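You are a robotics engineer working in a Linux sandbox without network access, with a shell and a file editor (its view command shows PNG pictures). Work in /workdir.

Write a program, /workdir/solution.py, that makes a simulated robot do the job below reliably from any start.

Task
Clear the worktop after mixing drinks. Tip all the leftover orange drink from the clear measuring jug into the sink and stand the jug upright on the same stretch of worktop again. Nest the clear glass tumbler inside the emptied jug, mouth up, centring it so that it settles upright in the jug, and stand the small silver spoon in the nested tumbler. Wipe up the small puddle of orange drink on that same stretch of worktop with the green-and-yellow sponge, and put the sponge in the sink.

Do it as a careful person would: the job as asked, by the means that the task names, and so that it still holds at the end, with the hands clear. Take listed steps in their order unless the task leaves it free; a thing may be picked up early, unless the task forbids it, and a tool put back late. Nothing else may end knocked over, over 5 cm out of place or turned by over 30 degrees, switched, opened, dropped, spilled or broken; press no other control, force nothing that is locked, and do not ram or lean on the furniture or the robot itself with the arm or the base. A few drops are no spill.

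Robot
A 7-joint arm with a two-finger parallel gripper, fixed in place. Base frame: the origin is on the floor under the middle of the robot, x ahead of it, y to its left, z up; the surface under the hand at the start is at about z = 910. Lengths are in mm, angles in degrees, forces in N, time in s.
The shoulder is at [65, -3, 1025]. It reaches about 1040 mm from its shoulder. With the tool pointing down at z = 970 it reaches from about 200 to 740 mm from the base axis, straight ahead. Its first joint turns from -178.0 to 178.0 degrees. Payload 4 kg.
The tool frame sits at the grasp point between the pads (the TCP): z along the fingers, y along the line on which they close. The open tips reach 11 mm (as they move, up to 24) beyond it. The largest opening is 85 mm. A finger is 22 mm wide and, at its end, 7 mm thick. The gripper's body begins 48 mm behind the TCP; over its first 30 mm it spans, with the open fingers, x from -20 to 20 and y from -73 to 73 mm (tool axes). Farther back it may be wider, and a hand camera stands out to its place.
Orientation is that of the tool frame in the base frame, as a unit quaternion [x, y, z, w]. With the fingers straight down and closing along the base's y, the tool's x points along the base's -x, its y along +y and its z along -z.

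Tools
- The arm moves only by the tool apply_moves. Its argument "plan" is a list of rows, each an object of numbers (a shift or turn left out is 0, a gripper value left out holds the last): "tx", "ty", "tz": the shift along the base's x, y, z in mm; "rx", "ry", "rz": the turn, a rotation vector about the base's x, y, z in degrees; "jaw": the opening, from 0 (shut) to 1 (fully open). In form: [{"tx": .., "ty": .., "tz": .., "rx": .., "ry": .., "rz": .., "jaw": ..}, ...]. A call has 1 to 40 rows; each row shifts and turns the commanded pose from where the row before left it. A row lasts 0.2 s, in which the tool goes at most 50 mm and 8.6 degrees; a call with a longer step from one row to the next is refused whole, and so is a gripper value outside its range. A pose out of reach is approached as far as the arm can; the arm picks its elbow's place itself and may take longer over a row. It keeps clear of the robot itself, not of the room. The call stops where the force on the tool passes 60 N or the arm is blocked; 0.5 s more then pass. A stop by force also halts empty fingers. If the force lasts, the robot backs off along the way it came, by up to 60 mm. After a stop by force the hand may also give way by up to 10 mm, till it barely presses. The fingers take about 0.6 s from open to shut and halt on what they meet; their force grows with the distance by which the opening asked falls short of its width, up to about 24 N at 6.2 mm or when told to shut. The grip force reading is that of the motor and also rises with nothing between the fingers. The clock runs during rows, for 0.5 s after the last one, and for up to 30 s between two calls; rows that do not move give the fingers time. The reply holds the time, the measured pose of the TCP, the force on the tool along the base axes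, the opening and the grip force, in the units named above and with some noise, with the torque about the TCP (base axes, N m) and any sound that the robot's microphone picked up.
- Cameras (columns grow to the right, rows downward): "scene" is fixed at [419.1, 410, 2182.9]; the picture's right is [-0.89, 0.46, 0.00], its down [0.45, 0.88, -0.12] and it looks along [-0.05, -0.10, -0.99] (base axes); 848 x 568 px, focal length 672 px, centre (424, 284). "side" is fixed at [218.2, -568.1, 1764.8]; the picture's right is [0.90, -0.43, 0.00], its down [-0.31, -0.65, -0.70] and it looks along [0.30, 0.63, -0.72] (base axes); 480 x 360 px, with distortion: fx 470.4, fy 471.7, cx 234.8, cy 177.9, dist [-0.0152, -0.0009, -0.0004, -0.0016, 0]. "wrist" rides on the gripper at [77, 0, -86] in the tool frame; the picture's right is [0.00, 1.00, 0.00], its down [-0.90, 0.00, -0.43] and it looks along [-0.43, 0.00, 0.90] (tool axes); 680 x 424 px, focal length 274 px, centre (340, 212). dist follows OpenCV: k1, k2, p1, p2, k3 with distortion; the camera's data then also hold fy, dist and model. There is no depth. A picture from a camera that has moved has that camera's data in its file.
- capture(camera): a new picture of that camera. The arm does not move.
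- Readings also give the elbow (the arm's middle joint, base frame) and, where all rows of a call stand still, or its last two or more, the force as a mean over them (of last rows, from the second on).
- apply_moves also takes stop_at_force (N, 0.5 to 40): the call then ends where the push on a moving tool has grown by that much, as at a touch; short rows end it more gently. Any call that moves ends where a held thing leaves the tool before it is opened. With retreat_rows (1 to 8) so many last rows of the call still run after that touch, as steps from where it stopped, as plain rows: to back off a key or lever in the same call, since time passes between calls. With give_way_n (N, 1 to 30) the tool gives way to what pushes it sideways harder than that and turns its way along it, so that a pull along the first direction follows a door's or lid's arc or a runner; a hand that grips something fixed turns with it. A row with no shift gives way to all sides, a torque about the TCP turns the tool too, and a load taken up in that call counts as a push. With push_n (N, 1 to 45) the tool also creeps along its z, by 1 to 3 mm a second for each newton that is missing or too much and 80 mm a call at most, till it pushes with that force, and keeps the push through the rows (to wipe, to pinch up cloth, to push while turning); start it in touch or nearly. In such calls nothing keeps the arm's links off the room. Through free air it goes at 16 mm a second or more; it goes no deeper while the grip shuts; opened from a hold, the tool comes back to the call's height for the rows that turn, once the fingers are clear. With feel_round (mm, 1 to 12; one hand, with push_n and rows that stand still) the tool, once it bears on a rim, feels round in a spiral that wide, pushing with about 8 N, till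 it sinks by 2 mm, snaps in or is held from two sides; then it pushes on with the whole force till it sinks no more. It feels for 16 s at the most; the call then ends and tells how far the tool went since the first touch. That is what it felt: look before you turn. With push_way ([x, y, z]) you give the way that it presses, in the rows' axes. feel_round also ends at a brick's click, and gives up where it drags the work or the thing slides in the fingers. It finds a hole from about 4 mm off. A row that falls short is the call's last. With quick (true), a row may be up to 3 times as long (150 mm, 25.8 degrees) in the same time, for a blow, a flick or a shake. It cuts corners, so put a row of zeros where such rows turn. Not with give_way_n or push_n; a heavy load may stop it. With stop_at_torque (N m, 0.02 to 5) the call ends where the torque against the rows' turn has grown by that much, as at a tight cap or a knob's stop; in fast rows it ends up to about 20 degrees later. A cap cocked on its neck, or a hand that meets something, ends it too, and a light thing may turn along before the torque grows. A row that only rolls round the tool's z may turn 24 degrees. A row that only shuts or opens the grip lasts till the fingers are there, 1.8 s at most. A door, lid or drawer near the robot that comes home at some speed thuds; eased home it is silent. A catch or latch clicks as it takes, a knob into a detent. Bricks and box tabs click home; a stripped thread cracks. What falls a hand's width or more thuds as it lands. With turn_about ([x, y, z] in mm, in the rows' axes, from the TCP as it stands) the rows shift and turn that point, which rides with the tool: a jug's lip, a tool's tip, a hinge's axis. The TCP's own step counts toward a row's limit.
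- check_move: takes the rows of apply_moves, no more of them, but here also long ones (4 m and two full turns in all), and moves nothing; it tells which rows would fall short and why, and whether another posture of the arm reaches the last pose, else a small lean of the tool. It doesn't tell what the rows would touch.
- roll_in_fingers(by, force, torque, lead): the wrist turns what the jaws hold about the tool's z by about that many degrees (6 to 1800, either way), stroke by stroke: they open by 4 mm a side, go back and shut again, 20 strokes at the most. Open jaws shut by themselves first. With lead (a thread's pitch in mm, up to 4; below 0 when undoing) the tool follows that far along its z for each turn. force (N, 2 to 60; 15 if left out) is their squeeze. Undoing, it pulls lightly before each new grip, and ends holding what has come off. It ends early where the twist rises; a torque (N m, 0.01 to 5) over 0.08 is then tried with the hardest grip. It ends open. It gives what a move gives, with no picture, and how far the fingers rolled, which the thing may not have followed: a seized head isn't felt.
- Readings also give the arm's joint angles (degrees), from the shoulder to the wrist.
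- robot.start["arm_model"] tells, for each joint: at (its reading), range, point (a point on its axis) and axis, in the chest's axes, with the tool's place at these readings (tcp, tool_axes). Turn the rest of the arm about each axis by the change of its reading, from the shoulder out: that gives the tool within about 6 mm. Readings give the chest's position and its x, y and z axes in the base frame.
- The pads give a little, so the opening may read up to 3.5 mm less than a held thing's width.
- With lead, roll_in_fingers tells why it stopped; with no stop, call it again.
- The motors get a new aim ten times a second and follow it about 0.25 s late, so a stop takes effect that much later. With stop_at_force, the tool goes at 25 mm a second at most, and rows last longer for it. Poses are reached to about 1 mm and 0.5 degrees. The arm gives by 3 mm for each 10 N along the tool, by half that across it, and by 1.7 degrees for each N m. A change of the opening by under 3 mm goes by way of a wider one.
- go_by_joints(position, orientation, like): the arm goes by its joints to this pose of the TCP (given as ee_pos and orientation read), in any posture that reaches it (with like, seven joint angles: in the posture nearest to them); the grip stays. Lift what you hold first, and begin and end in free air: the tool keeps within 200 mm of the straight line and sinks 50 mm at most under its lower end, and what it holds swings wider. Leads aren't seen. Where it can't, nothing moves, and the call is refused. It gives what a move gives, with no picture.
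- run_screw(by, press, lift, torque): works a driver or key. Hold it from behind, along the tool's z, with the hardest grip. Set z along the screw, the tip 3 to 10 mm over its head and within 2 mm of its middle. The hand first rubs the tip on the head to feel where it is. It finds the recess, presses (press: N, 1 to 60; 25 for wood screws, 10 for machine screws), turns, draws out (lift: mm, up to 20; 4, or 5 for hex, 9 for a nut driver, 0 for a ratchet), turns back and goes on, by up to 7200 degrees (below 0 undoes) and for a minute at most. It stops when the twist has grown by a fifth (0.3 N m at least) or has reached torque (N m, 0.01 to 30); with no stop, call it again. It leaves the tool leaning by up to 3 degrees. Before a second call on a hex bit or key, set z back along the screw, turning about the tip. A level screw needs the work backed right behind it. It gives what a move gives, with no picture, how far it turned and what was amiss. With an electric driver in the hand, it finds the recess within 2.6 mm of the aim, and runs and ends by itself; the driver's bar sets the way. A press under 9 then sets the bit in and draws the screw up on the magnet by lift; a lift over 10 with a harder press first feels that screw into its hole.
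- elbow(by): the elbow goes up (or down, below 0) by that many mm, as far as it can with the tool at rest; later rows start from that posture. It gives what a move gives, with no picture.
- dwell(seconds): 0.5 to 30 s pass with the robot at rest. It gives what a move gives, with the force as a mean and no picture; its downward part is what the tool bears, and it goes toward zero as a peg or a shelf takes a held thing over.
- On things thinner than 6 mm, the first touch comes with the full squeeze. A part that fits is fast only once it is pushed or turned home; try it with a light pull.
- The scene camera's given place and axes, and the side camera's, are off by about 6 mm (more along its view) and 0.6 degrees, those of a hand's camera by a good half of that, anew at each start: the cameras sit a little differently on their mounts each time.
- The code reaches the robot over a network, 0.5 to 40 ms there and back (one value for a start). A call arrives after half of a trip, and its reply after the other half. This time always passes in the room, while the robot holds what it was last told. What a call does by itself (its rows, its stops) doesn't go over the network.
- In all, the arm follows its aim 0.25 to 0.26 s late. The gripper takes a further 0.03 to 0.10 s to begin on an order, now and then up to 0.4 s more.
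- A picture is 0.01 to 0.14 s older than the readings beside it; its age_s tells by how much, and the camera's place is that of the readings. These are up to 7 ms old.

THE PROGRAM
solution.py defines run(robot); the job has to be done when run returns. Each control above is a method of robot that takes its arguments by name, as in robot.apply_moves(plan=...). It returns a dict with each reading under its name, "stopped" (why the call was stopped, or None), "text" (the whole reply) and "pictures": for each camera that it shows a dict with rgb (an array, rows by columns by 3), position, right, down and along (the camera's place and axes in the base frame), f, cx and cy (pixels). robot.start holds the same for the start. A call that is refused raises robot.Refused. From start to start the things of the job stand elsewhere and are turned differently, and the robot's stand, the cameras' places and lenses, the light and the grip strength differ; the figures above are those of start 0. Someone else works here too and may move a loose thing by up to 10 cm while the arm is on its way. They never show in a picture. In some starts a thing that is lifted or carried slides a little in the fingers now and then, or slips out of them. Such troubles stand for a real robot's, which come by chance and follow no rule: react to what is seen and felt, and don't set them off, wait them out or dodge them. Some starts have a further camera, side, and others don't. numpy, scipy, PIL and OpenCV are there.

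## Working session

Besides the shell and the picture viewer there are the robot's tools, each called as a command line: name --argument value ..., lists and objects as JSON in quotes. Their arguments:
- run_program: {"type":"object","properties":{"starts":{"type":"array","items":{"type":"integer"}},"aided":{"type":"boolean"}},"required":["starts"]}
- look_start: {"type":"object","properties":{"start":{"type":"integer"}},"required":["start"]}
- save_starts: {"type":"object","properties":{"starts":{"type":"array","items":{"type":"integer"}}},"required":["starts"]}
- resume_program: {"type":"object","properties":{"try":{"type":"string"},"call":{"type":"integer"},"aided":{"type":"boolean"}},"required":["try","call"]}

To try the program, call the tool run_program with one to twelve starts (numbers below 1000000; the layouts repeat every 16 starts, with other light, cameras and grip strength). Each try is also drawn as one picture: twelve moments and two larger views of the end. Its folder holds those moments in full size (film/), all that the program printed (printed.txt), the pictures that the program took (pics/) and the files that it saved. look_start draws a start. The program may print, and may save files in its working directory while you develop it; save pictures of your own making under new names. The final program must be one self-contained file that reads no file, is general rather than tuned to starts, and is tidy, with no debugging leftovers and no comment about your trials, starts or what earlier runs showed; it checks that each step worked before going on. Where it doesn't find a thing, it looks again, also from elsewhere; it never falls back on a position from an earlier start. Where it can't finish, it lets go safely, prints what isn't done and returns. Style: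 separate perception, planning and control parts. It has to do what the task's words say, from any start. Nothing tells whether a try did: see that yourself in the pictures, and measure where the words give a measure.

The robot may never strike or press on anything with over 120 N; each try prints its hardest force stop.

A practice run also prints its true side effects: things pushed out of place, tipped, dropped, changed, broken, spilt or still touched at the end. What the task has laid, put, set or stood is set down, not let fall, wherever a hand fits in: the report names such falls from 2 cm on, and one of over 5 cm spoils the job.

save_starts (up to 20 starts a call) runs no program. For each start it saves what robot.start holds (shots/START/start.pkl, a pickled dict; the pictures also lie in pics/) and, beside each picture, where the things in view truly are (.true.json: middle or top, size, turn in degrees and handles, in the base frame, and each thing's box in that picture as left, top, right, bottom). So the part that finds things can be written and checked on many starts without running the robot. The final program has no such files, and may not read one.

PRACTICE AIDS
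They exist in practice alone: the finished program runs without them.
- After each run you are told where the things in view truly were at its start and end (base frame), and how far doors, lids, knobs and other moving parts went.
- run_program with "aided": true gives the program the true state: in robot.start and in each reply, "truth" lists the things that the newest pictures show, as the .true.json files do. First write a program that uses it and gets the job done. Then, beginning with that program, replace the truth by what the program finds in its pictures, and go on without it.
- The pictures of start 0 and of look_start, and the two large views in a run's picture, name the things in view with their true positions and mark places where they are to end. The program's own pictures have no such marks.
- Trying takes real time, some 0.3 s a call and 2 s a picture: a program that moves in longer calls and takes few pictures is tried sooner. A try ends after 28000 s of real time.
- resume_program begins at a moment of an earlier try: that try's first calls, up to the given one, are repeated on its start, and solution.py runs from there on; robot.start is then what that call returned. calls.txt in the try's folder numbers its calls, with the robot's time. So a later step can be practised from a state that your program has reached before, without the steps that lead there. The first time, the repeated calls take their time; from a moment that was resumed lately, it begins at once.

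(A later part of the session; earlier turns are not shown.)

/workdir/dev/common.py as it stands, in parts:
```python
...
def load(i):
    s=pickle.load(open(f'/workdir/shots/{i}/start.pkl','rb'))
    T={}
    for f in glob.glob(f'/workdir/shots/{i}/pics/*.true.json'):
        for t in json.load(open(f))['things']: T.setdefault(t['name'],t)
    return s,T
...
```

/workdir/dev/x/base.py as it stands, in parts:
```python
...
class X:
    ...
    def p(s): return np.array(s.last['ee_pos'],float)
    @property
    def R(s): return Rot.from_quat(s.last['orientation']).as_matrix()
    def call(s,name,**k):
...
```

View /workdir/view/a.png

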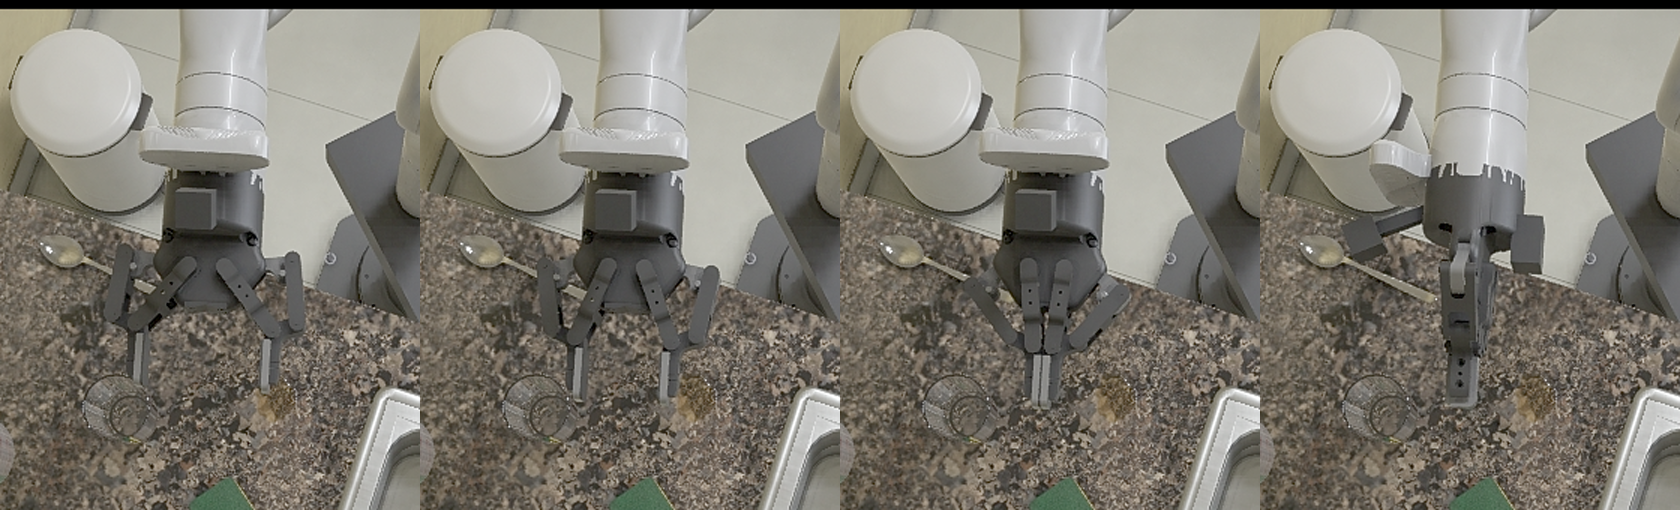

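View /workdir/view/b.png

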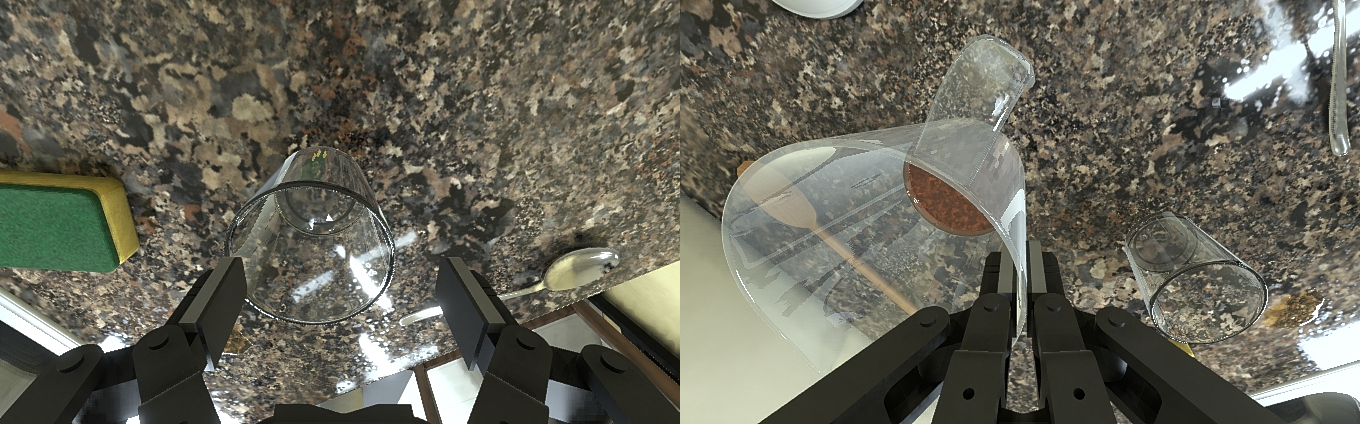

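```bash
cd /workdir; mkdir -p src; cat > src/a_geometry.py <<'EOF'
"""Clear the worktop: empty the jug, nest the tumbler, stand the spoon in it, wipe the puddle.

Parts: shapes and geometry, perception, planning, control, and the job itself.
Lengths are in mm, angles in degrees, forces in N.
"""
import itertools
from dataclasses import dataclass, field, replace

import cv2
import numpy as np
from scipy import ndimage, optimize
from scipy.spatial.transform import Rotation

# =============================================================================================
# Shapes and geometry
# =============================================================================================

UP = np.array([0.0, 0.0, 1.0])


def unit(v):
    return v / np.linalg.norm(v, axis=-1, keepdims=True)


def wrap(angle):
    return (np.asarray(angle) + 180.0) % 360.0 - 180.0


def heading(angle):
    """The level unit vector at this angle from the x axis."""
    a = np.radians(angle)
    return np.stack([np.cos(a), np.sin(a), np.zeros_like(a)], -1)


def bearing(v):
    return np.degrees(np.arctan2(v[..., 1], v[..., 0]))


def at_height(point, z):
    return np.array([point[0], point[1], z], float)


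def turn(vector):
    """Rotation matrices for rotation vectors, of any leading shape."""
    vector = np.asarray(vector, float)
    flat = Rotation.from_rotvec(vector.reshape(-1, 3), degrees=True).as_matrix()
    return flat.reshape(vector.shape[:-1] + (3, 3))


def turn_vector(matrix):
    matrix = np.asarray(matrix, float)
    flat = Rotation.from_matrix(matrix.reshape(-1, 3, 3)).as_rotvec(degrees=True)
    return flat.reshape(matrix.shape[:-2] + (3,))


def pose(position=(0, 0, 0), rotation=np.eye(3)):
    """4 x 4 transforms; leading shapes broadcast."""
    position, rotation = np.asarray(position, float), np.asarray(rotation, float)
    out = np.zeros(np.broadcast_shapes(position.shape[:-1], rotation.shape[:-2]) + (4, 4))
    out[..., :3, :3], out[..., :3, 3], out[..., 3, 3] = rotation, position, 1.0
    return out


def spin(x=0.0, y=0.0, z=0.0):
    """The transform that only turns, by this rotation vector."""
    return pose(rotation=turn(np.stack(np.broadcast_arrays(x, y, z), -1)))


def shift(x=0.0, y=0.0, z=0.0):
    return pose(np.stack(np.broadcast_arrays(x, y, z), -1))


def inverse(transform):
    return np.linalg.inv(transform)


def apply(transform, points):
    return np.asarray(points, float) @ np.swapaxes(transform[..., :3, :3], -1, -2) \
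        + (transform[:3, 3] if transform.ndim == 2 else transform[..., None, :3, 3])


def hand_down(yaw, tilt=0.0):
    """The tool pointing down with its camera toward `yaw`, the fingers leaning that way by `tilt`."""
    return spin(z=yaw) @ spin(y=-np.asarray(tilt, float)) @ spin(x=180.0)


def between(a, b, steps):
    """Poses on the straight way from a (left out) to b, along a new axis before the last two."""
    t = np.arange(1, steps + 1)[:, None] / steps
    a, b = a[..., None, :, :], b[..., None, :, :]
    swing = turn_vector(b[..., :3, :3] @ np.swapaxes(a[..., :3, :3], -1, -2))
    return pose(a[..., :3, 3] + t * (b[..., :3, 3] - a[..., :3, 3]), turn(t * swing) @ a[..., :3, :3])
EOF
cat > dev/kin_test.py <<'EOF'
import sys,pickle,re; exec(open('/workdir/src/a_geometry.py').read())
class Kinematics:
    def __init__(self,start):
        m=start['arm_model']; chest=pose(start['chest position'],np.array(start['chest axes']).T)
        self.axis=unit(np.array(m['axis'])@chest[:3,:3].T); self.point=apply(chest,m['point'])
        self.at=np.array(m['at']); self.low,self.high=np.array(m['range']).T
        self.tool=pose(apply(chest,m['tcp']),Rotation.from_quat(start['orientation']).as_matrix())
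    def frames(self,q):
        R=turn((q-self.at)[...,None]*self.axis)
        steps=pose(self.point-np.einsum('...ij,...j->...i',R,self.point),R)
        T=np.eye(4); ax=[];pt=[]
        for j in range(7):
            T=T@steps[...,j,:,:]
            ax.append(T[...,:3,:3]@self.axis[j]); pt.append(T[...,:3,:3]@self.point[j]+T[...,:3,3])
        return np.stack(ax,-2),np.stack(pt,-2),T@self.tool
    def follow(self,q,goal,n=3):
        for _ in range(n):
            ax,pt,T=self.frames(q)
            e=np.concatenate([(goal[...,:3,3]-T[...,:3,3])/300,np.radians(turn_vector(goal[...,:3,:3]@np.swapaxes(T[...,:3,:3],-1,-2)))],-1)
            J=np.concatenate([np.cross(ax,T[...,None,:3,3]-pt)/300,ax],-1)
            q=q+np.degrees((J@np.linalg.solve(np.swapaxes(J,-1,-2)@J+1e-4*np.eye(6),e[...,None]))[...,0])
        return q
L=pickle.load(open('/workdir/runs/002_start0/log.pkl','rb')); K=Kinematics(L[0][1])
np.set_printoptions(precision=1,suppress=True,linewidth=160)
ax,pt,T=K.frames(np.zeros(7)); print(ax.round(3)*10,pt,T)
for f in ['002','003']:
    rows=[(np.array(eval(re.search(r'clk \S+ (\[.*?\])',l)[1])),np.array(eval(re.search(r' q (\[.*?\])',l)[1]))) for l in open(f'/workdir/runs/{f}_start0/printed.txt') if l.startswith(('apply','go_by'))]
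    for (p0,q0),(p1,q1) in zip(rows,rows[1:]):
        if abs(q1-q0).max()<5: continue
        A=K.frames(q0)[2];B=K.frames(q1)[2]; q=q0
        for g in between(A,B,20): q=K.follow(q,g)
        print(B[:3,3]-p1,q1,q-q1)
EOF
python3 dev/kin_test.py
```

```text
[[  0.   0.  10.]
 [ -0.  10.   0.]
 [  0.  -0. -10.]
 [ -0.  10.  -0.]
 [ -0.  -0. -10.]
 [ -0.  10.  -0.]
 [ -0.  -0. -10.]] [[  60.1    0.   896.3]
 [  60.1   -5.3 1024.7]
 [  60.1  -11.7 1235.1]
 [  60.1   -5.3 1445.4]
 [  60.1    1.  1653.8]
 [  60.1    1.2 1759.8]
 [  60.1    1.4 1927.3]] [[  -1.     0.     0.    60.1]
 [  -0.    -1.     0.     1.4]
 [   0.     0.     1.  2069.3]
 [   0.     0.     0.     1. ]]
[-0.1 -0.2 -0.3] [30.8 10.1 26.3 69.6 -6.4 76.4  5. ] [ 1.   0.   1.3  0.  -0.3  0.   0.3]
[ 0.   0.1 -0.5] [ 14.2  20.1  31.2  56.9 -14.6  80.8   8.8] [ 0.6  0.1  1.   0.  -0.5  0.1  0.3]
[ 0.2 -0.9 -0.5] [ 35.2  20.8  21.9  67.  -11.5  59.    7.1] [-0.2 -0.  -0.3 -0.   0.2 -0.  -0.1]
[ 0.1 -0.6  0.3] [ 17.5  35.2  26.3  45.2 -18.9  77.1   8.5] [-0.5 -0.1 -1.3 -0.   0.9 -0.1 -0.4]
[ 0.3 -0.4  0. ] [ 22.2  12.   19.2 104.8 -28.    9.8  26.1] [-1.7 -0.1 -2.1 -0.1  2.8 -0.2 -2.6]
[ 0.1  0.5 -0.2] [37.3  8.3 29.9 89.6 -7.  58.4  6.3] [ 1.4  0.1  1.7  0.  -0.4  0.   0.4]
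[-0.4  0.1 -0.5] [ 35.6  11.   28.4 100.6  -9.8  45.1   9.2] [ 0.6  0.   0.7  0.  -0.2  0.   0.2]
[-0.5  0.3  0.2] [23.1 26.1 19.4 61.4 -8.2 94.   6.4] [ 5.1  0.7  9.6  0.3 -4.2  0.6  3.2]
[0.2 0.1 0.1] [ 20.2  -2.6  24.7 105.9   1.   51.   -0.6] [ 0.6 -0.   0.6  0.   0.1  0.  -0.1]
[ 0.4  0.7 -0.1] [ 16.2   7.6  24.2 121.4  -8.7  27.    8.9] [ 0.8  0.   0.9  0.  -0.3  0.   0.3]
[ 0.3 -0.1  0.3] [ 19.5  -2.   23.7 105.6   1.4  51.3  -1.1] [ 0.4 -0.   0.4  0.   0.   0.  -0. ]
[-0.2 -0.2 -0.5] [ 37.9  -9.9   5.2 112.4   2.3  52.7  -2.7] [-2.   0.1 -1.6 -0.  -0.5 -0.   0.6]
[0.3 0.1 0.3] [ 36.7  -4.1   6.2 128.2   0.3  30.8   0.1] [ 0.8 -0.   0.7  0.   0.1  0.  -0.1]
[ 0.1 -0.1 -0. ] [18.3 32.7 11.1 63.  -6.1 84.7  4.2] [ 0.2  0.   0.5  0.  -0.3  0.   0.2]
[-0.2  0.2 -0.5] [18.8 33.1 11.  68.6 -5.8 79.1  3.7] [ 0.1  0.   0.1  0.  -0.1  0.   0.1]
[-0.1  0.3 -0.1] [ 16.4  33.5  10.8  41.4  -5.9 105.7   3.2] [ 0.2  0.   0.6  0.  -0.4  0.   0.2]
[0.  0.  0.5] [  8.6  56.5  21.1   2.1 -21.  116.7 -82.3] [ 0.1 -0.3  0.3  0.7 -0.1 -0.4  0.2]
[ 0.  -0.4  0.6] [ 12.3  52.8  23.7  23.6 -19.7 100.7 -85.1] [-0.2 -0.  -0.8 -0.   0.7 -0.1 -0.2]
[ 0.2 -0.1 -0.5] [  8.5  58.5  22.6   4.3 -21.7 113.2 -88.9] [ 0.  -0.   0.1  0.  -0.1 -0.   0. ]
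[ 0.2  0.2 -0.2] [ 12.4  52.4  23.4  24.4 -19.3 100.2 -84.8] [ 0.   0.   0.2  0.  -0.2  0.   0. ]
[-0.1 -0.1  0.3] [  8.1  58.5  22.8   2.3 -22.1 114.6 -89.1] [ 0.  -0.1 -0.5  0.3  0.5 -0.1  0.1]
[ 0.5  0.5 -0.2] [ 14.8  27.9  -2.2  33.1   0.6 117.4 -24.6] [ 6.2 -0.2 16.9  0.5 -9.1  0.3  4.3]
[ 0.2  0.2 -0.3] [ 38.3 -14.3  30.6 100.  -80.8  52.   86.6] [-19.    2.3 -13.1  -0.3  -4.4   6.2   0.9]
[ 0.1  0.1 -0.2] [ 33.5 -13.7  27.2 100.  -82.2  53.2  -2.7] [ 1.2 -0.2  0.8  0.   0.3 -0.4 -0.1]
```

```bash
cd /workdir; cat > src/b_shapes.py <<'EOF'


# The kitchen frame has its origin over the middle of the sink's bowl, at worktop height. Its x
# runs along the worktop, away from the sink, and its y toward the back wall.
WORKTOP_Z = 910.0
FRONT_EDGE, BACK_WALL, FAR_END, SIDE_WALL = -302.0, 293.0, 996.0, 1080.0
SINK_PLATE = (-268.0, 268.0, -214.0, 286.0)
SINK_HALF, SINK_DEPTH = np.array([218.0, 173.0]), 170.0
TAP = [(0, 235, 35, 0, 470), (65, 235, 50, 0, 190)] + [(0, y, 28, 215, 470) for y in (45, 90, 135, 180)]

JUG_HEIGHT, JUG_RIM, JUG_FOOT, JUG_FLOOR = 145.0, 59.5, 48.0, 7.0
JUG_SPOUT, JUG_HANDLE = 72.5, 100.5              # from the axis; the spout is the jug's +x
JUG_FLARE = np.degrees(np.arctan2(JUG_RIM - JUG_FOOT, JUG_HEIGHT))
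TUMBLER_HEIGHT, TUMBLER_RIM, TUMBLER_FOOT, TUMBLER_FLOOR = 92.0, 39.5, 34.0, 15.0
SPOON_LENGTH = 189.0                             # the bowl is the spoon's +x
SPONGE_SIZE = np.array([90.0, 61.0, 31.0])

CAMERA_ON_TOOL = np.array([77.0, 0.0, -86.0])
CAMERA_PITCH = 25.4
FULLY_OPEN = 85.0


def fingertip(opening):
    """How far the fingertips reach beyond the TCP: the fingers swing on links as they close."""
    return np.sqrt(57.5 ** 2 - (opening / 2 - 5.5) ** 2) - 33.0
EOF
cat > src/d_planning.py <<'EOF'


# =============================================================================================
# Planning
# =============================================================================================

class Kinematics:
    """The arm's joints, from the model that the robot gives. Leading shapes broadcast."""

    def __init__(self, start):
        model = start["arm_model"]
        chest = pose(start["chest position"], np.array(start["chest axes"]).T)
        self.axes = unit(np.array(model["axis"]) @ chest[:3, :3].T)
        self.points = apply(chest, model["point"])
        self.given = np.array(model["at"])
        self.low, self.high = np.array(model["range"]).T
        self.tool = pose(apply(chest, model["tcp"]), Rotation.from_quat(start["orientation"]).as_matrix())
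        _, points, tool = self.frames(np.zeros(7))
        self.shoulder = at_height(points[0], points[1, 2])
        self.upper, self.fore, self.hand = np.diff([*points[[1, 3, 5], 2], tool[2, 3]])

    def frames(self, q):
        """The joints' axes, a point on each, and the tool's pose."""
        turns = turn((q - self.given)[..., None] * self.axes)
        links = pose(self.points - np.einsum("...ij,...j->...i", turns, self.points), turns)
        chain, axes, points = np.eye(4), [], []
        for j in range(7):
            chain = chain @ links[..., j, :, :]
            axes.append(chain[..., :3, :3] @ self.axes[j])
            points.append(chain[..., :3, :3] @ self.points[j] + chain[..., :3, 3])
        return np.stack(axes, -2), np.stack(points, -2), chain @ self.tool

    def track(self, q, goal, rounds=2):
        """The posture that the arm slides into from q when its tool is led to a nearby pose."""
        for _ in range(rounds):
            axes, points, tool = self.frames(q)
            error = np.concatenate([(goal[..., :3, 3] - tool[..., :3, 3]) / 300.0, np.radians(
                turn_vector(goal[..., :3, :3] @ np.swapaxes(tool[..., :3, :3], -1, -2)))], -1)
            jacobian = np.concatenate([np.cross(axes, tool[..., None, :3, 3] - points) / 300.0, axes], -1)
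            normal = np.swapaxes(jacobian, -1, -2) @ jacobian + 1e-3 * np.eye(6)
            q = q + np.degrees((jacobian @ np.linalg.solve(normal, error[..., None]))[..., 0])
        return q

    def elbow_up(self, goal):
        """The posture for a pose with the elbow straight up, and how far the pose is within reach."""
        wrist = goal[..., :3, 3] - self.hand * goal[..., :3, 2] - self.shoulder
        span = np.linalg.norm(wrist, axis=-1)
        bend = np.arccos(np.clip((span ** 2 - self.upper ** 2 - self.fore ** 2) / (2 * self.upper * self.fore),
                                 -0.99, 0.99))
        lean = np.arccos(wrist[..., 2] / span) \
            - np.arctan2(self.fore * np.sin(bend), self.upper + self.fore * np.cos(bend))
        forearm = spin(z=bearing(wrist)) @ spin(y=np.degrees(lean + bend))
        r = (inverse(forearm) @ goal @ spin(z=180.0))[..., :3, :3]
        q = np.stack([np.radians(bearing(wrist)), lean, 0 * lean, bend, -np.arctan2(r[..., 1, 2], r[..., 0, 2]),
                      np.arccos(np.clip(r[..., 2, 2], -1, 1)), -np.arctan2(r[..., 2, 1], -r[..., 2, 0])], -1)
        q = np.degrees(q)
        flipped = np.abs(q[..., 4]) > 135.0
        q[..., 4:] = np.where(flipped[..., None], wrap(q[..., 4:] * [1, -1, 1] + [180, 0, 180]), q[..., 4:])
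        return q, self.upper + self.fore - span

    def ease(self, q):
        """1 or more where every joint is well off its ends and the arm off its singular postures."""
        to_ends = np.minimum(q - self.low, self.high - q)
        room = (to_ends - [5, 5, 5, 6, 6, 1, 6]) / [15, 15, 15, 16, 20, 6, 20]
        return np.minimum(room.min(-1), 0.25 + np.abs(q[..., 5]) / 20.0)


def hand_balls(opening):
    """Balls (x, y, z, radius) in the tool frame that cover the hand: its pads, and the rest."""
    tip, half = fingertip(opening), opening / 2
    pads = [(x, s * (half + 3.5), tip - back, 5.5) for x in (-6, 6) for s in (-1, 1) for back in (5, 24)]
    rest = [ball for s in (-1, 1) for ball in (
        (0, s * (half + 18), tip - 52, 15), (0, s * 58, -75, 16), (0, s * 20, -70, 22), (62, s * 25, -152, 26))]
    rest += [(75, 0, -92, 20), (-46, 0, -105, 24), (0, 0, -105, 40), (0, 0, -150, 44), (0, 0, -200, 46),
             (0, 0, -255, 46), (0, 0, -309, 58)]
    return np.array(pads, float), np.array(rest, float)


@dataclass
class Room:
    """What must not be hit. Loose things are upright posts: x, y, radius, bottom, top."""
    kitchen: np.ndarray
    posts: dict = field(default_factory=dict)

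    def without(self, *names):
        return replace(self, posts={k: v for k, v in self.posts.items() if k not in names})

    def gap(self, centres, radii, worktop=True):
        """The least free distance of some balls, which are along the last axis but one."""
        local = ((centres - self.kitchen[:3, 3]) @ self.kitchen[:3, :3]).astype(np.float32)
        x, y, z = np.moveaxis(local, -1, 0)
        free = np.minimum(BACK_WALL - y, SIDE_WALL - x)
        if worktop:
            inset = np.minimum(SINK_HALF[0] - np.abs(x), SINK_HALF[1] - np.abs(y)) - 8.0
            aside = np.maximum(np.maximum(inset, FRONT_EDGE - y), 0.0)
            plate = np.where(x < SINK_PLATE[1], 6.0, 0.0)
            free = np.minimum(free, np.where(z > plate, np.hypot(z - plate, aside),
                                             np.where(aside > 0, np.minimum(aside, z + SINK_DEPTH), z - plate)))
        loose = [(*apply(inverse(self.kitchen), at_height(p, 0))[:2], p[2], p[3] - self.kitchen[2, 3],
                  p[4] - self.kitchen[2, 3]) for posts in self.posts.values() for p in posts]
        for px, py, radius, bottom, top in np.array(TAP + loose, np.float32):
            out, above = np.hypot(x - px, y - py) - radius, np.maximum(z - top, bottom - z)
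            free = np.minimum(free, np.hypot(np.maximum(out, 0), np.maximum(above, 0))
                              + np.minimum(np.maximum(out, above), 0))
        return (free - radii).min(-1)
EOF
cat > dev/kin_test.py <<'EOF'
import sys,pickle,re
for f in ['a_geometry','b_shapes','d_planning']: exec(open(f'/workdir/src/{f}.py').read())
L=pickle.load(open('/workdir/runs/002_start0/log.pkl','rb')); K=Kinematics(L[0][1])
np.set_printoptions(precision=1,suppress=True,linewidth=160)
print(K.shoulder,K.upper,K.fore,K.hand)
for q in [[30,20,0,60,10,70,20],[-30,40,0,50,-80,60,-150],[10,10,0,100,20,-50,90]]:
    T=K.frames(np.array(q,float))[2]; s,r=K.elbow_up(T); print(q,s,r,K.track(s,T,4))
print(hand_down(0,25))
EOF
python3 dev/kin_test.py
```

```text
[  60.1    0.  1024.7] 420.7293898172993 314.350024163376 309.50000858405656
[30, 20, 0, 60, 10, 70, 20] [30.2 20.   0.  60.  10.1 70.  19.8] 96.23821692466925 [30. 20.  0. 60. 10. 70. 20.]
[-30, 40, 0, 50, -80, 60, -150] [ -29.9   40.     0.    49.9  -79.9   59.9 -150.1] 67.1835742956132 [ -30.   40.   -0.   50.  -80.   60. -150.]
[10, 10, 0, 100, 20, -50, 90] [ 10.2  10.    0.  100.   19.8 -49.9  90.2] 255.64845679461627 [ 10.1  10.    0.1 100.   20.  -50.   90. ]
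[[ 0.9 -0.   0.4  0. ]
 [ 0.  -1.  -0.   0. ]
 [ 0.4  0.  -0.9  0. ]
 [ 0.   0.   0.   1. ]]
```

```bash
cd /workdir; cat > src/e_control.py <<'EOF'


# =============================================================================================
# Control
# =============================================================================================

class Trouble(Exception):
    """A step did not go as planned; the job looks again and retries it."""


class Arm:
    """The robot's controls. Rows are relative, so the commanded pose is kept here as `aim`."""

    def __init__(self, robot):
        self.robot = robot
        self.reading = robot.start
        self.aim = self.pose

    @property
    def pose(self):
        return pose(self.reading["ee_pos"], Rotation.from_quat(self.reading["orientation"]).as_matrix())

    @property
    def joints(self):
        return np.array(self.reading["joint angles"])

    @property
    def opening(self):
        return self.reading["grip_width"]

    @property
    def force(self):
        return np.array(self.reading["contact_force"])

    def astray(self):
        """How far the tool is from its aim; a degree counts as 3 mm."""
        off = inverse(self.aim) @ self.pose
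        return np.linalg.norm(off[:3, 3]) + 3.0 * np.linalg.norm(turn_vector(off[:3, :3]))

    @staticmethod
    def row(a, b):
        step = np.concatenate([b[:3, 3] - a[:3, 3], turn_vector(b[:3, :3] @ a[:3, :3].T)])
        return dict(zip(("tx", "ty", "tz", "rx", "ry", "rz"), map(float, step)))

    def follow(self, path, speed=150.0, turning=35.0, touch=None, rest=2):
        """Leads the tool through the poses, then rests. Returns why it stopped early, or None."""
        stops = [self.aim]
        for goal in np.reshape(path, (-1, 4, 4)):
            step = np.array(list(self.row(stops[-1], goal).values()))
            seconds = max(np.linalg.norm(step[:3]) / speed, np.linalg.norm(step[3:]) / turning)
            stops += list(between(stops[-1], goal, max(1, int(np.ceil(seconds / 0.2 - 0.05)))))
        stops += [stops[-1]] * rest
        options = {"stop_at_force": touch} if touch else {}
        for first in range(0, len(stops) - 1, 40):
            part = stops[first:first + 41]
            self.reading = self.robot.apply_moves(plan=[self.row(a, b) for a, b in zip(part, part[1:])], **options)
            self.aim = part[-1]
            why = self.reading["stopped"] or ("the arm fell short" if self.astray() > 20.0 else None)
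            if why:
                self.aim = self.pose
                return why
        return None

    def go(self, path, **how):
        """Like follow, for moves that nothing should stop."""
        why = self.follow(path, **how)
        if why:
            raise Trouble(why)

    def swing(self, goal, joints):
        """Goes to a pose by the joints."""
        self.reading = self.robot.go_by_joints(
            position=goal[:3, 3].tolist(), orientation=Rotation.from_matrix(goal[:3, :3]).as_quat().tolist(),
            like=joints.tolist())
        self.aim = goal
        if self.reading["stopped"] or self.astray() > 20.0:
            self.aim = self.pose
            raise Trouble(self.reading["stopped"] or "the arm fell short")

    def grip(self, opening, rows=3):
        self.reading = self.robot.apply_moves(plan=[{"jaw": float(opening) / FULLY_OPEN}] * rows)
        return self.opening

    def rest(self, seconds=0.5):
        self.reading = self.robot.dwell(seconds=seconds)
EOF
cat > dev/x/e3.py <<'EOF'

import pickle,time
class Spy:
    def __init__(s,r): s.r=r; s.start=r.start; s.Refused=r.Refused; s.log=[('start',{},r.start)]
    def __getattr__(s,n):
        def f(**k):
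            t=time.time(); rep=getattr(s.r,n)(**k); s.log.append((n,k,rep))
            if 'ee_pos' in rep: print(len(s.log)-1,n[:5],'dt %.1f'%(time.time()-t),rep['clock'],rep['ee_pos'],'F',rep['contact_force'],rep['torque'],'w',rep['grip_width'],rep['grasp_force'],'q',[round(a) for a in rep['joint angles']],rep['stopped'] or '')
            return rep
        return f
def things(rep): return {a['name']:a for a in rep.get('truth') or []}
def run(robot):
    np.set_printoptions(precision=1,suppress=True,linewidth=160)
    robot=Spy(robot); T=things(robot.start); arm=Arm(robot); kin=Kinematics(robot.start)
    sk=T['sink bowl inside']; K=pose(at_height(sk['top'],910))@spin(z=sk['yaw'])
    def err(): print('     err',(arm.pose-arm.aim)[:3,3],turn_vector(arm.pose[:3,:3]@arm.aim[:3,:3].T))
    def view(c,dyaw,tilt=25.4):
        c=apply(K,c); g=pose(c)@hand_down(bearing(c-kin.shoulder)+dyaw,tilt)@pose(-CAMERA_ON_TOOL)
        q,r=kin.elbow_up(g); print('want',kin.track(q,g,3),r); arm.swing(g,kin.track(q,g,3)); err(); arm.rest(); err(); robot.capture(camera='wrist')
    view([120,-80,400],0); view([400,-130,400],70); view([430,60,400],0,35); view([620,0,400],0,35); view([800,-80,400],0,35); view([780,-220,400],-50); view([600,-170,400],-70)
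    robot.capture(camera='scene')
    a=arm.aim=arm.aim
    g=pose([500,100,1150])@hand_down(10); q,_=kin.elbow_up(g); arm.swing(g,q); err()
    for sp,d in ((200,[0,0,-100]),(200,[100,0,0]),(200,[0,-100,0]),(200,[-100,0,100]),(50,[0,0,-50]),(20,[0,0,-20]),(20,[3,0,0]),(20,[0,3,0]),(20,[-1,-1,0]),(200,[0,0,70])):
        arm.go(pose(d)@arm.aim,speed=sp,rest=0); print('  move',sp,d); err(); arm.rest(); err(); arm.rest(1); err()
    sp=T['spoon']; c=np.array(sp['centre']); 
    for dy in (90,):
        yaw=sp['yaw']+dy; g=pose(c)@hand_down(yaw,40)@shift(30,0,-90)
        g[2,3]=max(g[2,3],985); q,_=kin.elbow_up(g); print(q)
        arm.swing(shift(z=120)@g,kin.elbow_up(shift(z=120)@g)[0]); arm.go(g); arm.rest(); robot.capture(camera='wrist')
    robot.capture(camera='side')
    pickle.dump(robot.log,open('log.pkl','wb'))
EOF
cat src/[abde]_*.py dev/x/e3.py > solution.py
```

```text
(no output)
```

run_program --starts '[9]' --aided true

```text
start 9: the program ran to its end; ended at 86 s after 58 calls; force stops 0; side effects: sponge was laid on the spill, not wiped over it; picture: runs/004_start9/film.png
truly, at the start (base frame, mm): sponge middle [542.0, 350.0, 926.0]; sink bowl inside top [242.0, 596.0, 740.0], turned -45.0 degrees; measuring jug middle [779.0, 152.0, 982.0], turned -82.0 degrees; sink bowl middle [243.0, 597.0, 752.0], turned -45.0 degrees; right sink unit worktop top [697.0, 135.0, 910.0], turned -45.0 degrees; tumbler middle [718.0, 352.0, 956.0], turned -52.0 degrees; spoon middle [597.0, 34.0, 919.0], turned -115.0 degrees; tap spout middle [353.0, 707.0, 1182.0], turned to 0.0 degrees (shut 0.0, open 60.0)
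truly, at the end (base frame, mm): sponge middle [542.0, 350.0, 926.0]; sink bowl inside top [242.0, 596.0, 740.0], turned -45.0 degrees; measuring jug middle [779.0, 152.0, 982.0], turned -82.0 degrees; sink bowl middle [243.0, 597.0, 752.0], turned -45.0 degrees; right sink unit worktop top [697.0, 135.0, 910.0], turned -45.0 degrees; tumbler middle [718.0, 352.0, 956.0], turned -52.0 degrees; spoon middle [597.0, 34.0, 919.0], turned -115.0 degrees; sink unit cupboard drawer middle [685.0, 58.0, 788.0], slid to 0.0 (shut 0.0, open 475.0); funnel middle [911.0, -8.0, 972.0], turned -45.0 degrees; wooden spoon middle [897.0, 232.0, 918.0], turned -45.0 degrees
truly, parts that move: tap spout turns from 0 (shut) to 60 (open) degrees: 0 at the start, 0 to 0 on the way, 0 at the end; tap lever turns from 0 (shut) to 40 (open) degrees: -0 at the start, -0 to -0 on the way, -0 at the end; sink unit cupboard drawer slides from 0 (shut) to 475 (open) mm: 0 at the start, 0 to 0 on the way, 0 at the end
.6  0.2  0.4] [ 0.2  0.  -0.1]
42 apply dt 1.2 65.6 [503.3, 0.5, 1080.6] F [0.7, -0.4, -0.1] [0.02, -0.01, -0.02] w 85.5 0.1 q [-1, 18, -1, 78, 0, 84, 10] 
  move 20 [3, 0, 0]
     err [0.3 0.5 0.6] [ 0.2  0.  -0.1]
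43 dwell dt 1.1 66.6 [503.1, 0.5, 1080.6] F [-0.3, 0.4, -0.2] [0.0, 0.02, -0.02] w 85.5 0.2 q [-1, 18, -1, 78, 0, 84, 10] 
     err [0.1 0.5 0.6] [ 0.2  0.  -0.1]
44 dwell dt 1.4 68.1 [503.1, 0.5, 1080.5] F [-0.3, 0.0, 0.5] [-0.01, -0.02, 0.05] w 85.5 0.1 q [-1, 18, -1, 78, 0, 84, 10] 
     err [0.1 0.5 0.5] [ 0.2  0.  -0.1]
45 apply dt 0.9 68.9 [502.9, 2.9, 1080.5] F [0.5, -0.1, -0.1] [0.02, 0.05, -0.01] w 85.5 0.0 q [0, 18, -1, 78, 0, 84, 10] 
  move 20 [0, 3, 0]
     err [-0.1 -0.1  0.5] [ 0.2  0.  -0.1]
46 dwell dt 1.8 69.9 [502.9, 2.7, 1080.5] F [0.2, 0.7, 0.3] [0.0, 0.01, 0.04] w 85.5 0.1 q [0, 18, -1, 78, 0, 84, 10] 
     err [-0.1 -0.3  0.5] [ 0.2  0.  -0.1]
47 dwell dt 1.7 71.4 [502.9, 2.7, 1080.5] F [-0.2, -0.3, 0.7] [0.0, 0.02, -0.02] w 85.5 0.1 q [0, 18, -1, 78, 0, 84, 10] 
     err [-0.1 -0.3  0.5] [ 0.2  0.  -0.1]
48 apply dt 0.9 72.2 [502.0, 2.6, 1080.5] F [-0.2, -0.2, -0.6] [-0.01, 0.01, -0.03] w 85.5 0.1 q [0, 18, -1, 78, 0, 84, 10] 
  move 20 [-1, -1, 0]
     err [0.  0.6 0.5] [ 0.2  0.  -0.1]
49 dwell dt 1.0 73.2 [502.0, 2.6, 1080.5] F [0.1, 0.5, 0.2] [-0.02, 0.02, 0.01] w 85.5 0.1 q [0, 18, -1, 78, 0, 84, 10] 
     err [0.  0.6 0.5] [ 0.2  0.  -0.1]
50 dwell dt 1.6 74.7 [502.0, 2.6, 1080.5] F [-0.3, -0.3, 0.6] [0.0, -0.03, -0.02] w 85.5 0.1 q [0, 18, -1, 78, 0, 84, 10] 
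     err [0.  0.6 0.5] [ 0.2  0.  -0.1]
51 apply dt 1.9 75.7 [501.1, 1.4, 1151.9] F [-0.4, 0.3, -0.5] [0.01, 0.03, 0.0] w 85.5 0.0 q [0, 18, 0, 66, 0, 96, 10] 
  move 200 [0, 0, 70]
     err [-0.9 -0.6  1.9] [ 0.2 -0.1 -0.1]
52 dwell dt 0.9 76.7 [501.1, 1.4, 1151.6] F [0.2, -0.2, 0.0] [-0.02, 0.01, -0.03] w 85.5 0.1 q [0, 18, 0, 66, 0, 97, 10] 
     err [-0.9 -0.6  1.6] [ 0.2  0.  -0.1]
53 dwell dt 1.6 78.2 [501.1, 1.4, 1151.7] F [0.3, -0.2, 0.7] [-0.02, 0.02, -0.02] w 85.5 0.1 q [0, 18, 0, 66, 0, 97, 10] 
     err [-0.9 -0.6  1.7] [ 0.2  0.  -0.1]
[ 22.2  13.8   0.  113.2  53.5  35.9 -87.2]
54 go_by dt 4.3 82.7 [565.5, 49.3, 1127.8] F [-0.1, -0.2, 0.5] [0.0, -0.04, 0.01] w 85.5 0.0 q [24, 6, 2, 98, 36, 52, -63] 
55 apply dt 2.6 84.4 [565.3, 47.7, 1007.2] F [0.1, -0.4, 0.6] [-0.02, 0.0, -0.01] w 85.5 0.0 q [26, 14, 5, 113, 51, 35, -85] 
56 dwell dt 1.1 85.4 [565.4, 47.8, 1007.5] F [0.7, -0.4, 0.0] [0.01, 0.01, 0.0] w 85.5 0.1 q [26, 14, 5, 113, 51, 35, -85]
```

```bash
cd /workdir; head -88 runs/004_start9/printed.txt | grep -vE 'dwell|apply' | cut -c1-150 | awk '{printf "%s%s", (/^     err/?"":"\n"), $0}' ; ls runs/004_start9/pics/*.png | tail -4; python3 - <<'EOF'
import pickle
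L=pickle.load(open('/workdir/runs/004_start9/log.pkl','rb'))
S={}
for n,k,r in L:
    for t in r.get('truth') or []: S[t['name']]=t
for n in S:
    if n in('funnel','wooden spoon') or 'tap' in n: print(S[n])
print(list(S))
EOF
```

```text
want [65.   3.1  0.1 80.7 -0.2 70.8  0.3] 170.59438921944889
1 go_by dt 9.7 6.0 [256.8, 424.8, 1199.8] F [0.2, 0.3, -0.3] [0.0, -0.03, 0.01] w 85.5 0.0 q [67, 3, 3, 81, -1, 71, 1]      err [ 0.2 -0.1  0.5] [0.  0.  0.1]     err [ 0.1 -0.   0.6] [0.1 0.1 0.3]
want [  8.1  13.3   0.1  68.6 -25.7  98.5  88.8] 124.75842269304724
4 go_by dt 9.3 12.3 [439.1, 189.0, 1199.2] F [0.7, 0.7, -0.5] [0.02, 0.0, -0.02] w 85.5 0.1 q [9, 13, 1, 69, -26, 99, 89]      err [ 0.1 -0.1 -0.1] [ 0.   0.1 -0.2]     err [ 0.   0.1 -0.1] [ 0.   0.1 -0.2]
want [32.1 16.6 -0.  69.5 -0.2 58.9  0.3] 128.18582886080605
7 go_by dt 8.9 18.7 [576.8, 326.5, 1194.9] F [-1.0, 1.4, -1.2] [-0.01, -0.03, 0.03] w 85.5 0.0 q [32, 17, 0, 70, 0, 59, 0]      err [-0.1 -0.5 -0.5] [-0.1  0.2 -0.2]     err [ 0.  -0.3 -0.1] [-0.1  0.2 -0.2]
want [14.  18.8 -0.  66.5 -0.1 59.7  0.2] 117.53113149908017
10 go_by dt 2.6 21.4 [667.0, 153.6, 1195.6] F [-0.2, -0.1, -0.2] [-0.04, -0.01, -0.01] w 85.5 0.0 q [14, 19, 0, 66, 0, 60, 1]      err [-0.1 -0.6  0.2] [-0.   0.2  0.2]     err [-0.3 -0.2  0.4] [-0.   0.2  0.2]
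want [-2.4 26.8 -0.  54.2 -0.1 63.9  0.2] 79.11453692060218
13 go_by dt 3.9 24.7 [737.4, -24.8, 1196.4] F [-0.4, -0.4, 0.0] [-0.03, 0.03, -0.04] w 85.5 0.0 q [-2, 27, 0, 54, 0, 64, 0]      err [0.  0.9 1. ] [ 0.   0.1 -0.2]     err [0.1 1.  0.8] [ 0.1  0.1 -0.1]
want [  3.7  27.6   0.   47.4  22.8  93.2 -60.9] 60.64279376195668
16 go_by dt 6.9 30.3 [621.8, -82.6, 1199.2] F [-0.3, 0.2, -0.6] [-0.02, 0.02, 0.01] w 85.5 0.0 q [4, 28, 1, 47, 22, 93, -60]      err [-0.3 -0.  -0.1] [0.1 0.3 0.1]     err [-0.2  0.1 -0.1] [0.  0.2 0.1]
want [ 25.7  21.    0.   57.7  25.8 100.  -84.7] 89.1780486876313
19 go_by dt 3.0 33.3 [531.4, 80.9, 1199.6] F [0.7, -0.1, -0.3] [-0.02, 0.01, -0.01] w 85.5 0.1 q [26, 21, 0, 58, 26, 100, -85]      err [-0.3  0.   0.3] [-0.1 -0.1  0.2]     err [ 0.2 -0.3 -0.2] [-0.1  0.   0.2]
23 go_by dt 6.3 39.2 [499.8, 99.5, 1149.5] F [-0.1, 0.5, 0.3] [-0.04, -0.01, 0.0] w 85.5 0.1 q [12, 19, -1, 64, 1, 97, -3]      err [-0.2 -0.5 -0.5] [-0.3 -0.  -0.2]
  move 200 [0, 0, -100]     err [ 0.3 -0.2 -2. ] [-0.4  0.1 -0.2]     err [ 0.3 -0.2 -1.6] [-0.3 -0.  -0.2]     err [ 0.3 -0.2 -1.7] [-0.3 -0.  -0.2]
  move 200 [100, 0, 0]     err [0.2 0.3 0.7] [-0.3 -0.  -0.2]     err [0.2 0.3 0.6] [-0.3 -0.  -0.2]     err [0.2 0.3 0.6] [-0.3 -0.  -0.2]
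  move 200 [0, -100, 0]     err [-1.7 -0.4  1.6] [ 0.5  0.  -0.1]     err [-1.8 -0.3  1.7] [ 0.2  0.  -0.1]     err [-1.8 -0.3  1.7] [ 0.2  0.  -0.1]
  move 200 [-100, 0, 100]     err [-0.9 -0.1 -0.8] [ 0.2  0.1 -0.1]     err [-1.  -0.1 -0.5] [ 0.2  0.  -0.1]     err [-1.  -0.1 -0.6] [ 0.2  0.  -0.1]
  move 50 [0, 0, -50]     err [ 0.6 -0.1 -1.4] [ 0.2  0.1 -0.1]     err [ 0.6  0.  -1.2] [ 0.2  0.  -0.1]     err [ 0.6  0.  -1.2] [ 0.2  0.  -0.1]
  move 20 [0, 0, -20]     err [0.5 0.3 0.3] [ 0.2  0.  -0.1]     err [-0.6  0.2  0.4] [ 0.2  0.  -0.1]     err [-0.6  0.2  0.4] [ 0.2  0.  -0.1]
  move 20 [3, 0, 0]     err [0.3 0.5 0.6] [ 0.2  0.  -0.1]     err [0.1 0.5 0.6] [ 0.2  0.  -0.1]     err [0.1 0.5 0.5] [ 0.2  0.  -0.1]
  move 20 [0, 3, 0]runs/004_start9/pics/026_wrist.png
runs/004_start9/pics/027_scene.png
runs/004_start9/pics/070_wrist.png
runs/004_start9/pics/071_side.png
{'name': 'tap spout', 'centre': [353.0, 707.0, 1182.0], 'handles': [[274.0, 628.0, 1146.0]], 'moves': 'turns', 'axis': [0.0, 0.0, 1.0], 'pivot': [409.0, 762.0, 1002.0], 'now': 0.0, 'shut_open': [0.0, 60.0]}
{'name': 'tap lever', 'centre': [451.0, 720.0, 982.0], 'handles': [[455.0, 716.0, 1048.0]], 'moves': 'turns', 'axis': [0.71, -0.71, 0.0], 'pivot': [441.0, 730.0, 962.0], 'now': -0.0, 'shut_open': [0.0, 40.0]}
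{'name': 'wooden spoon', 'centre': [897.0, 232.0, 918.0], 'size': [299.0, 48.0, 16.0], 'yaw': -45.0, 'tilt': 0, 'foot_top_z': [910.0, 926.0], 'handles': [[855.0, 274.0, 916.0]]}
{'name': 'funnel', 'centre': [911.0, -8.0, 972.0], 'size': [135.0, 115.0, 125.0], 'yaw': -45.0, 'tilt': 0, 'foot_top_z': [910.0, 1035.0]}
['sponge', 'sink bowl inside', 'measuring jug', 'sink bowl', 'right sink unit worktop', 'tumbler', 'spoon', 'tap spout', 'tap lever', 'wooden spoon', 'funnel', 'sink unit cupboard drawer']
```

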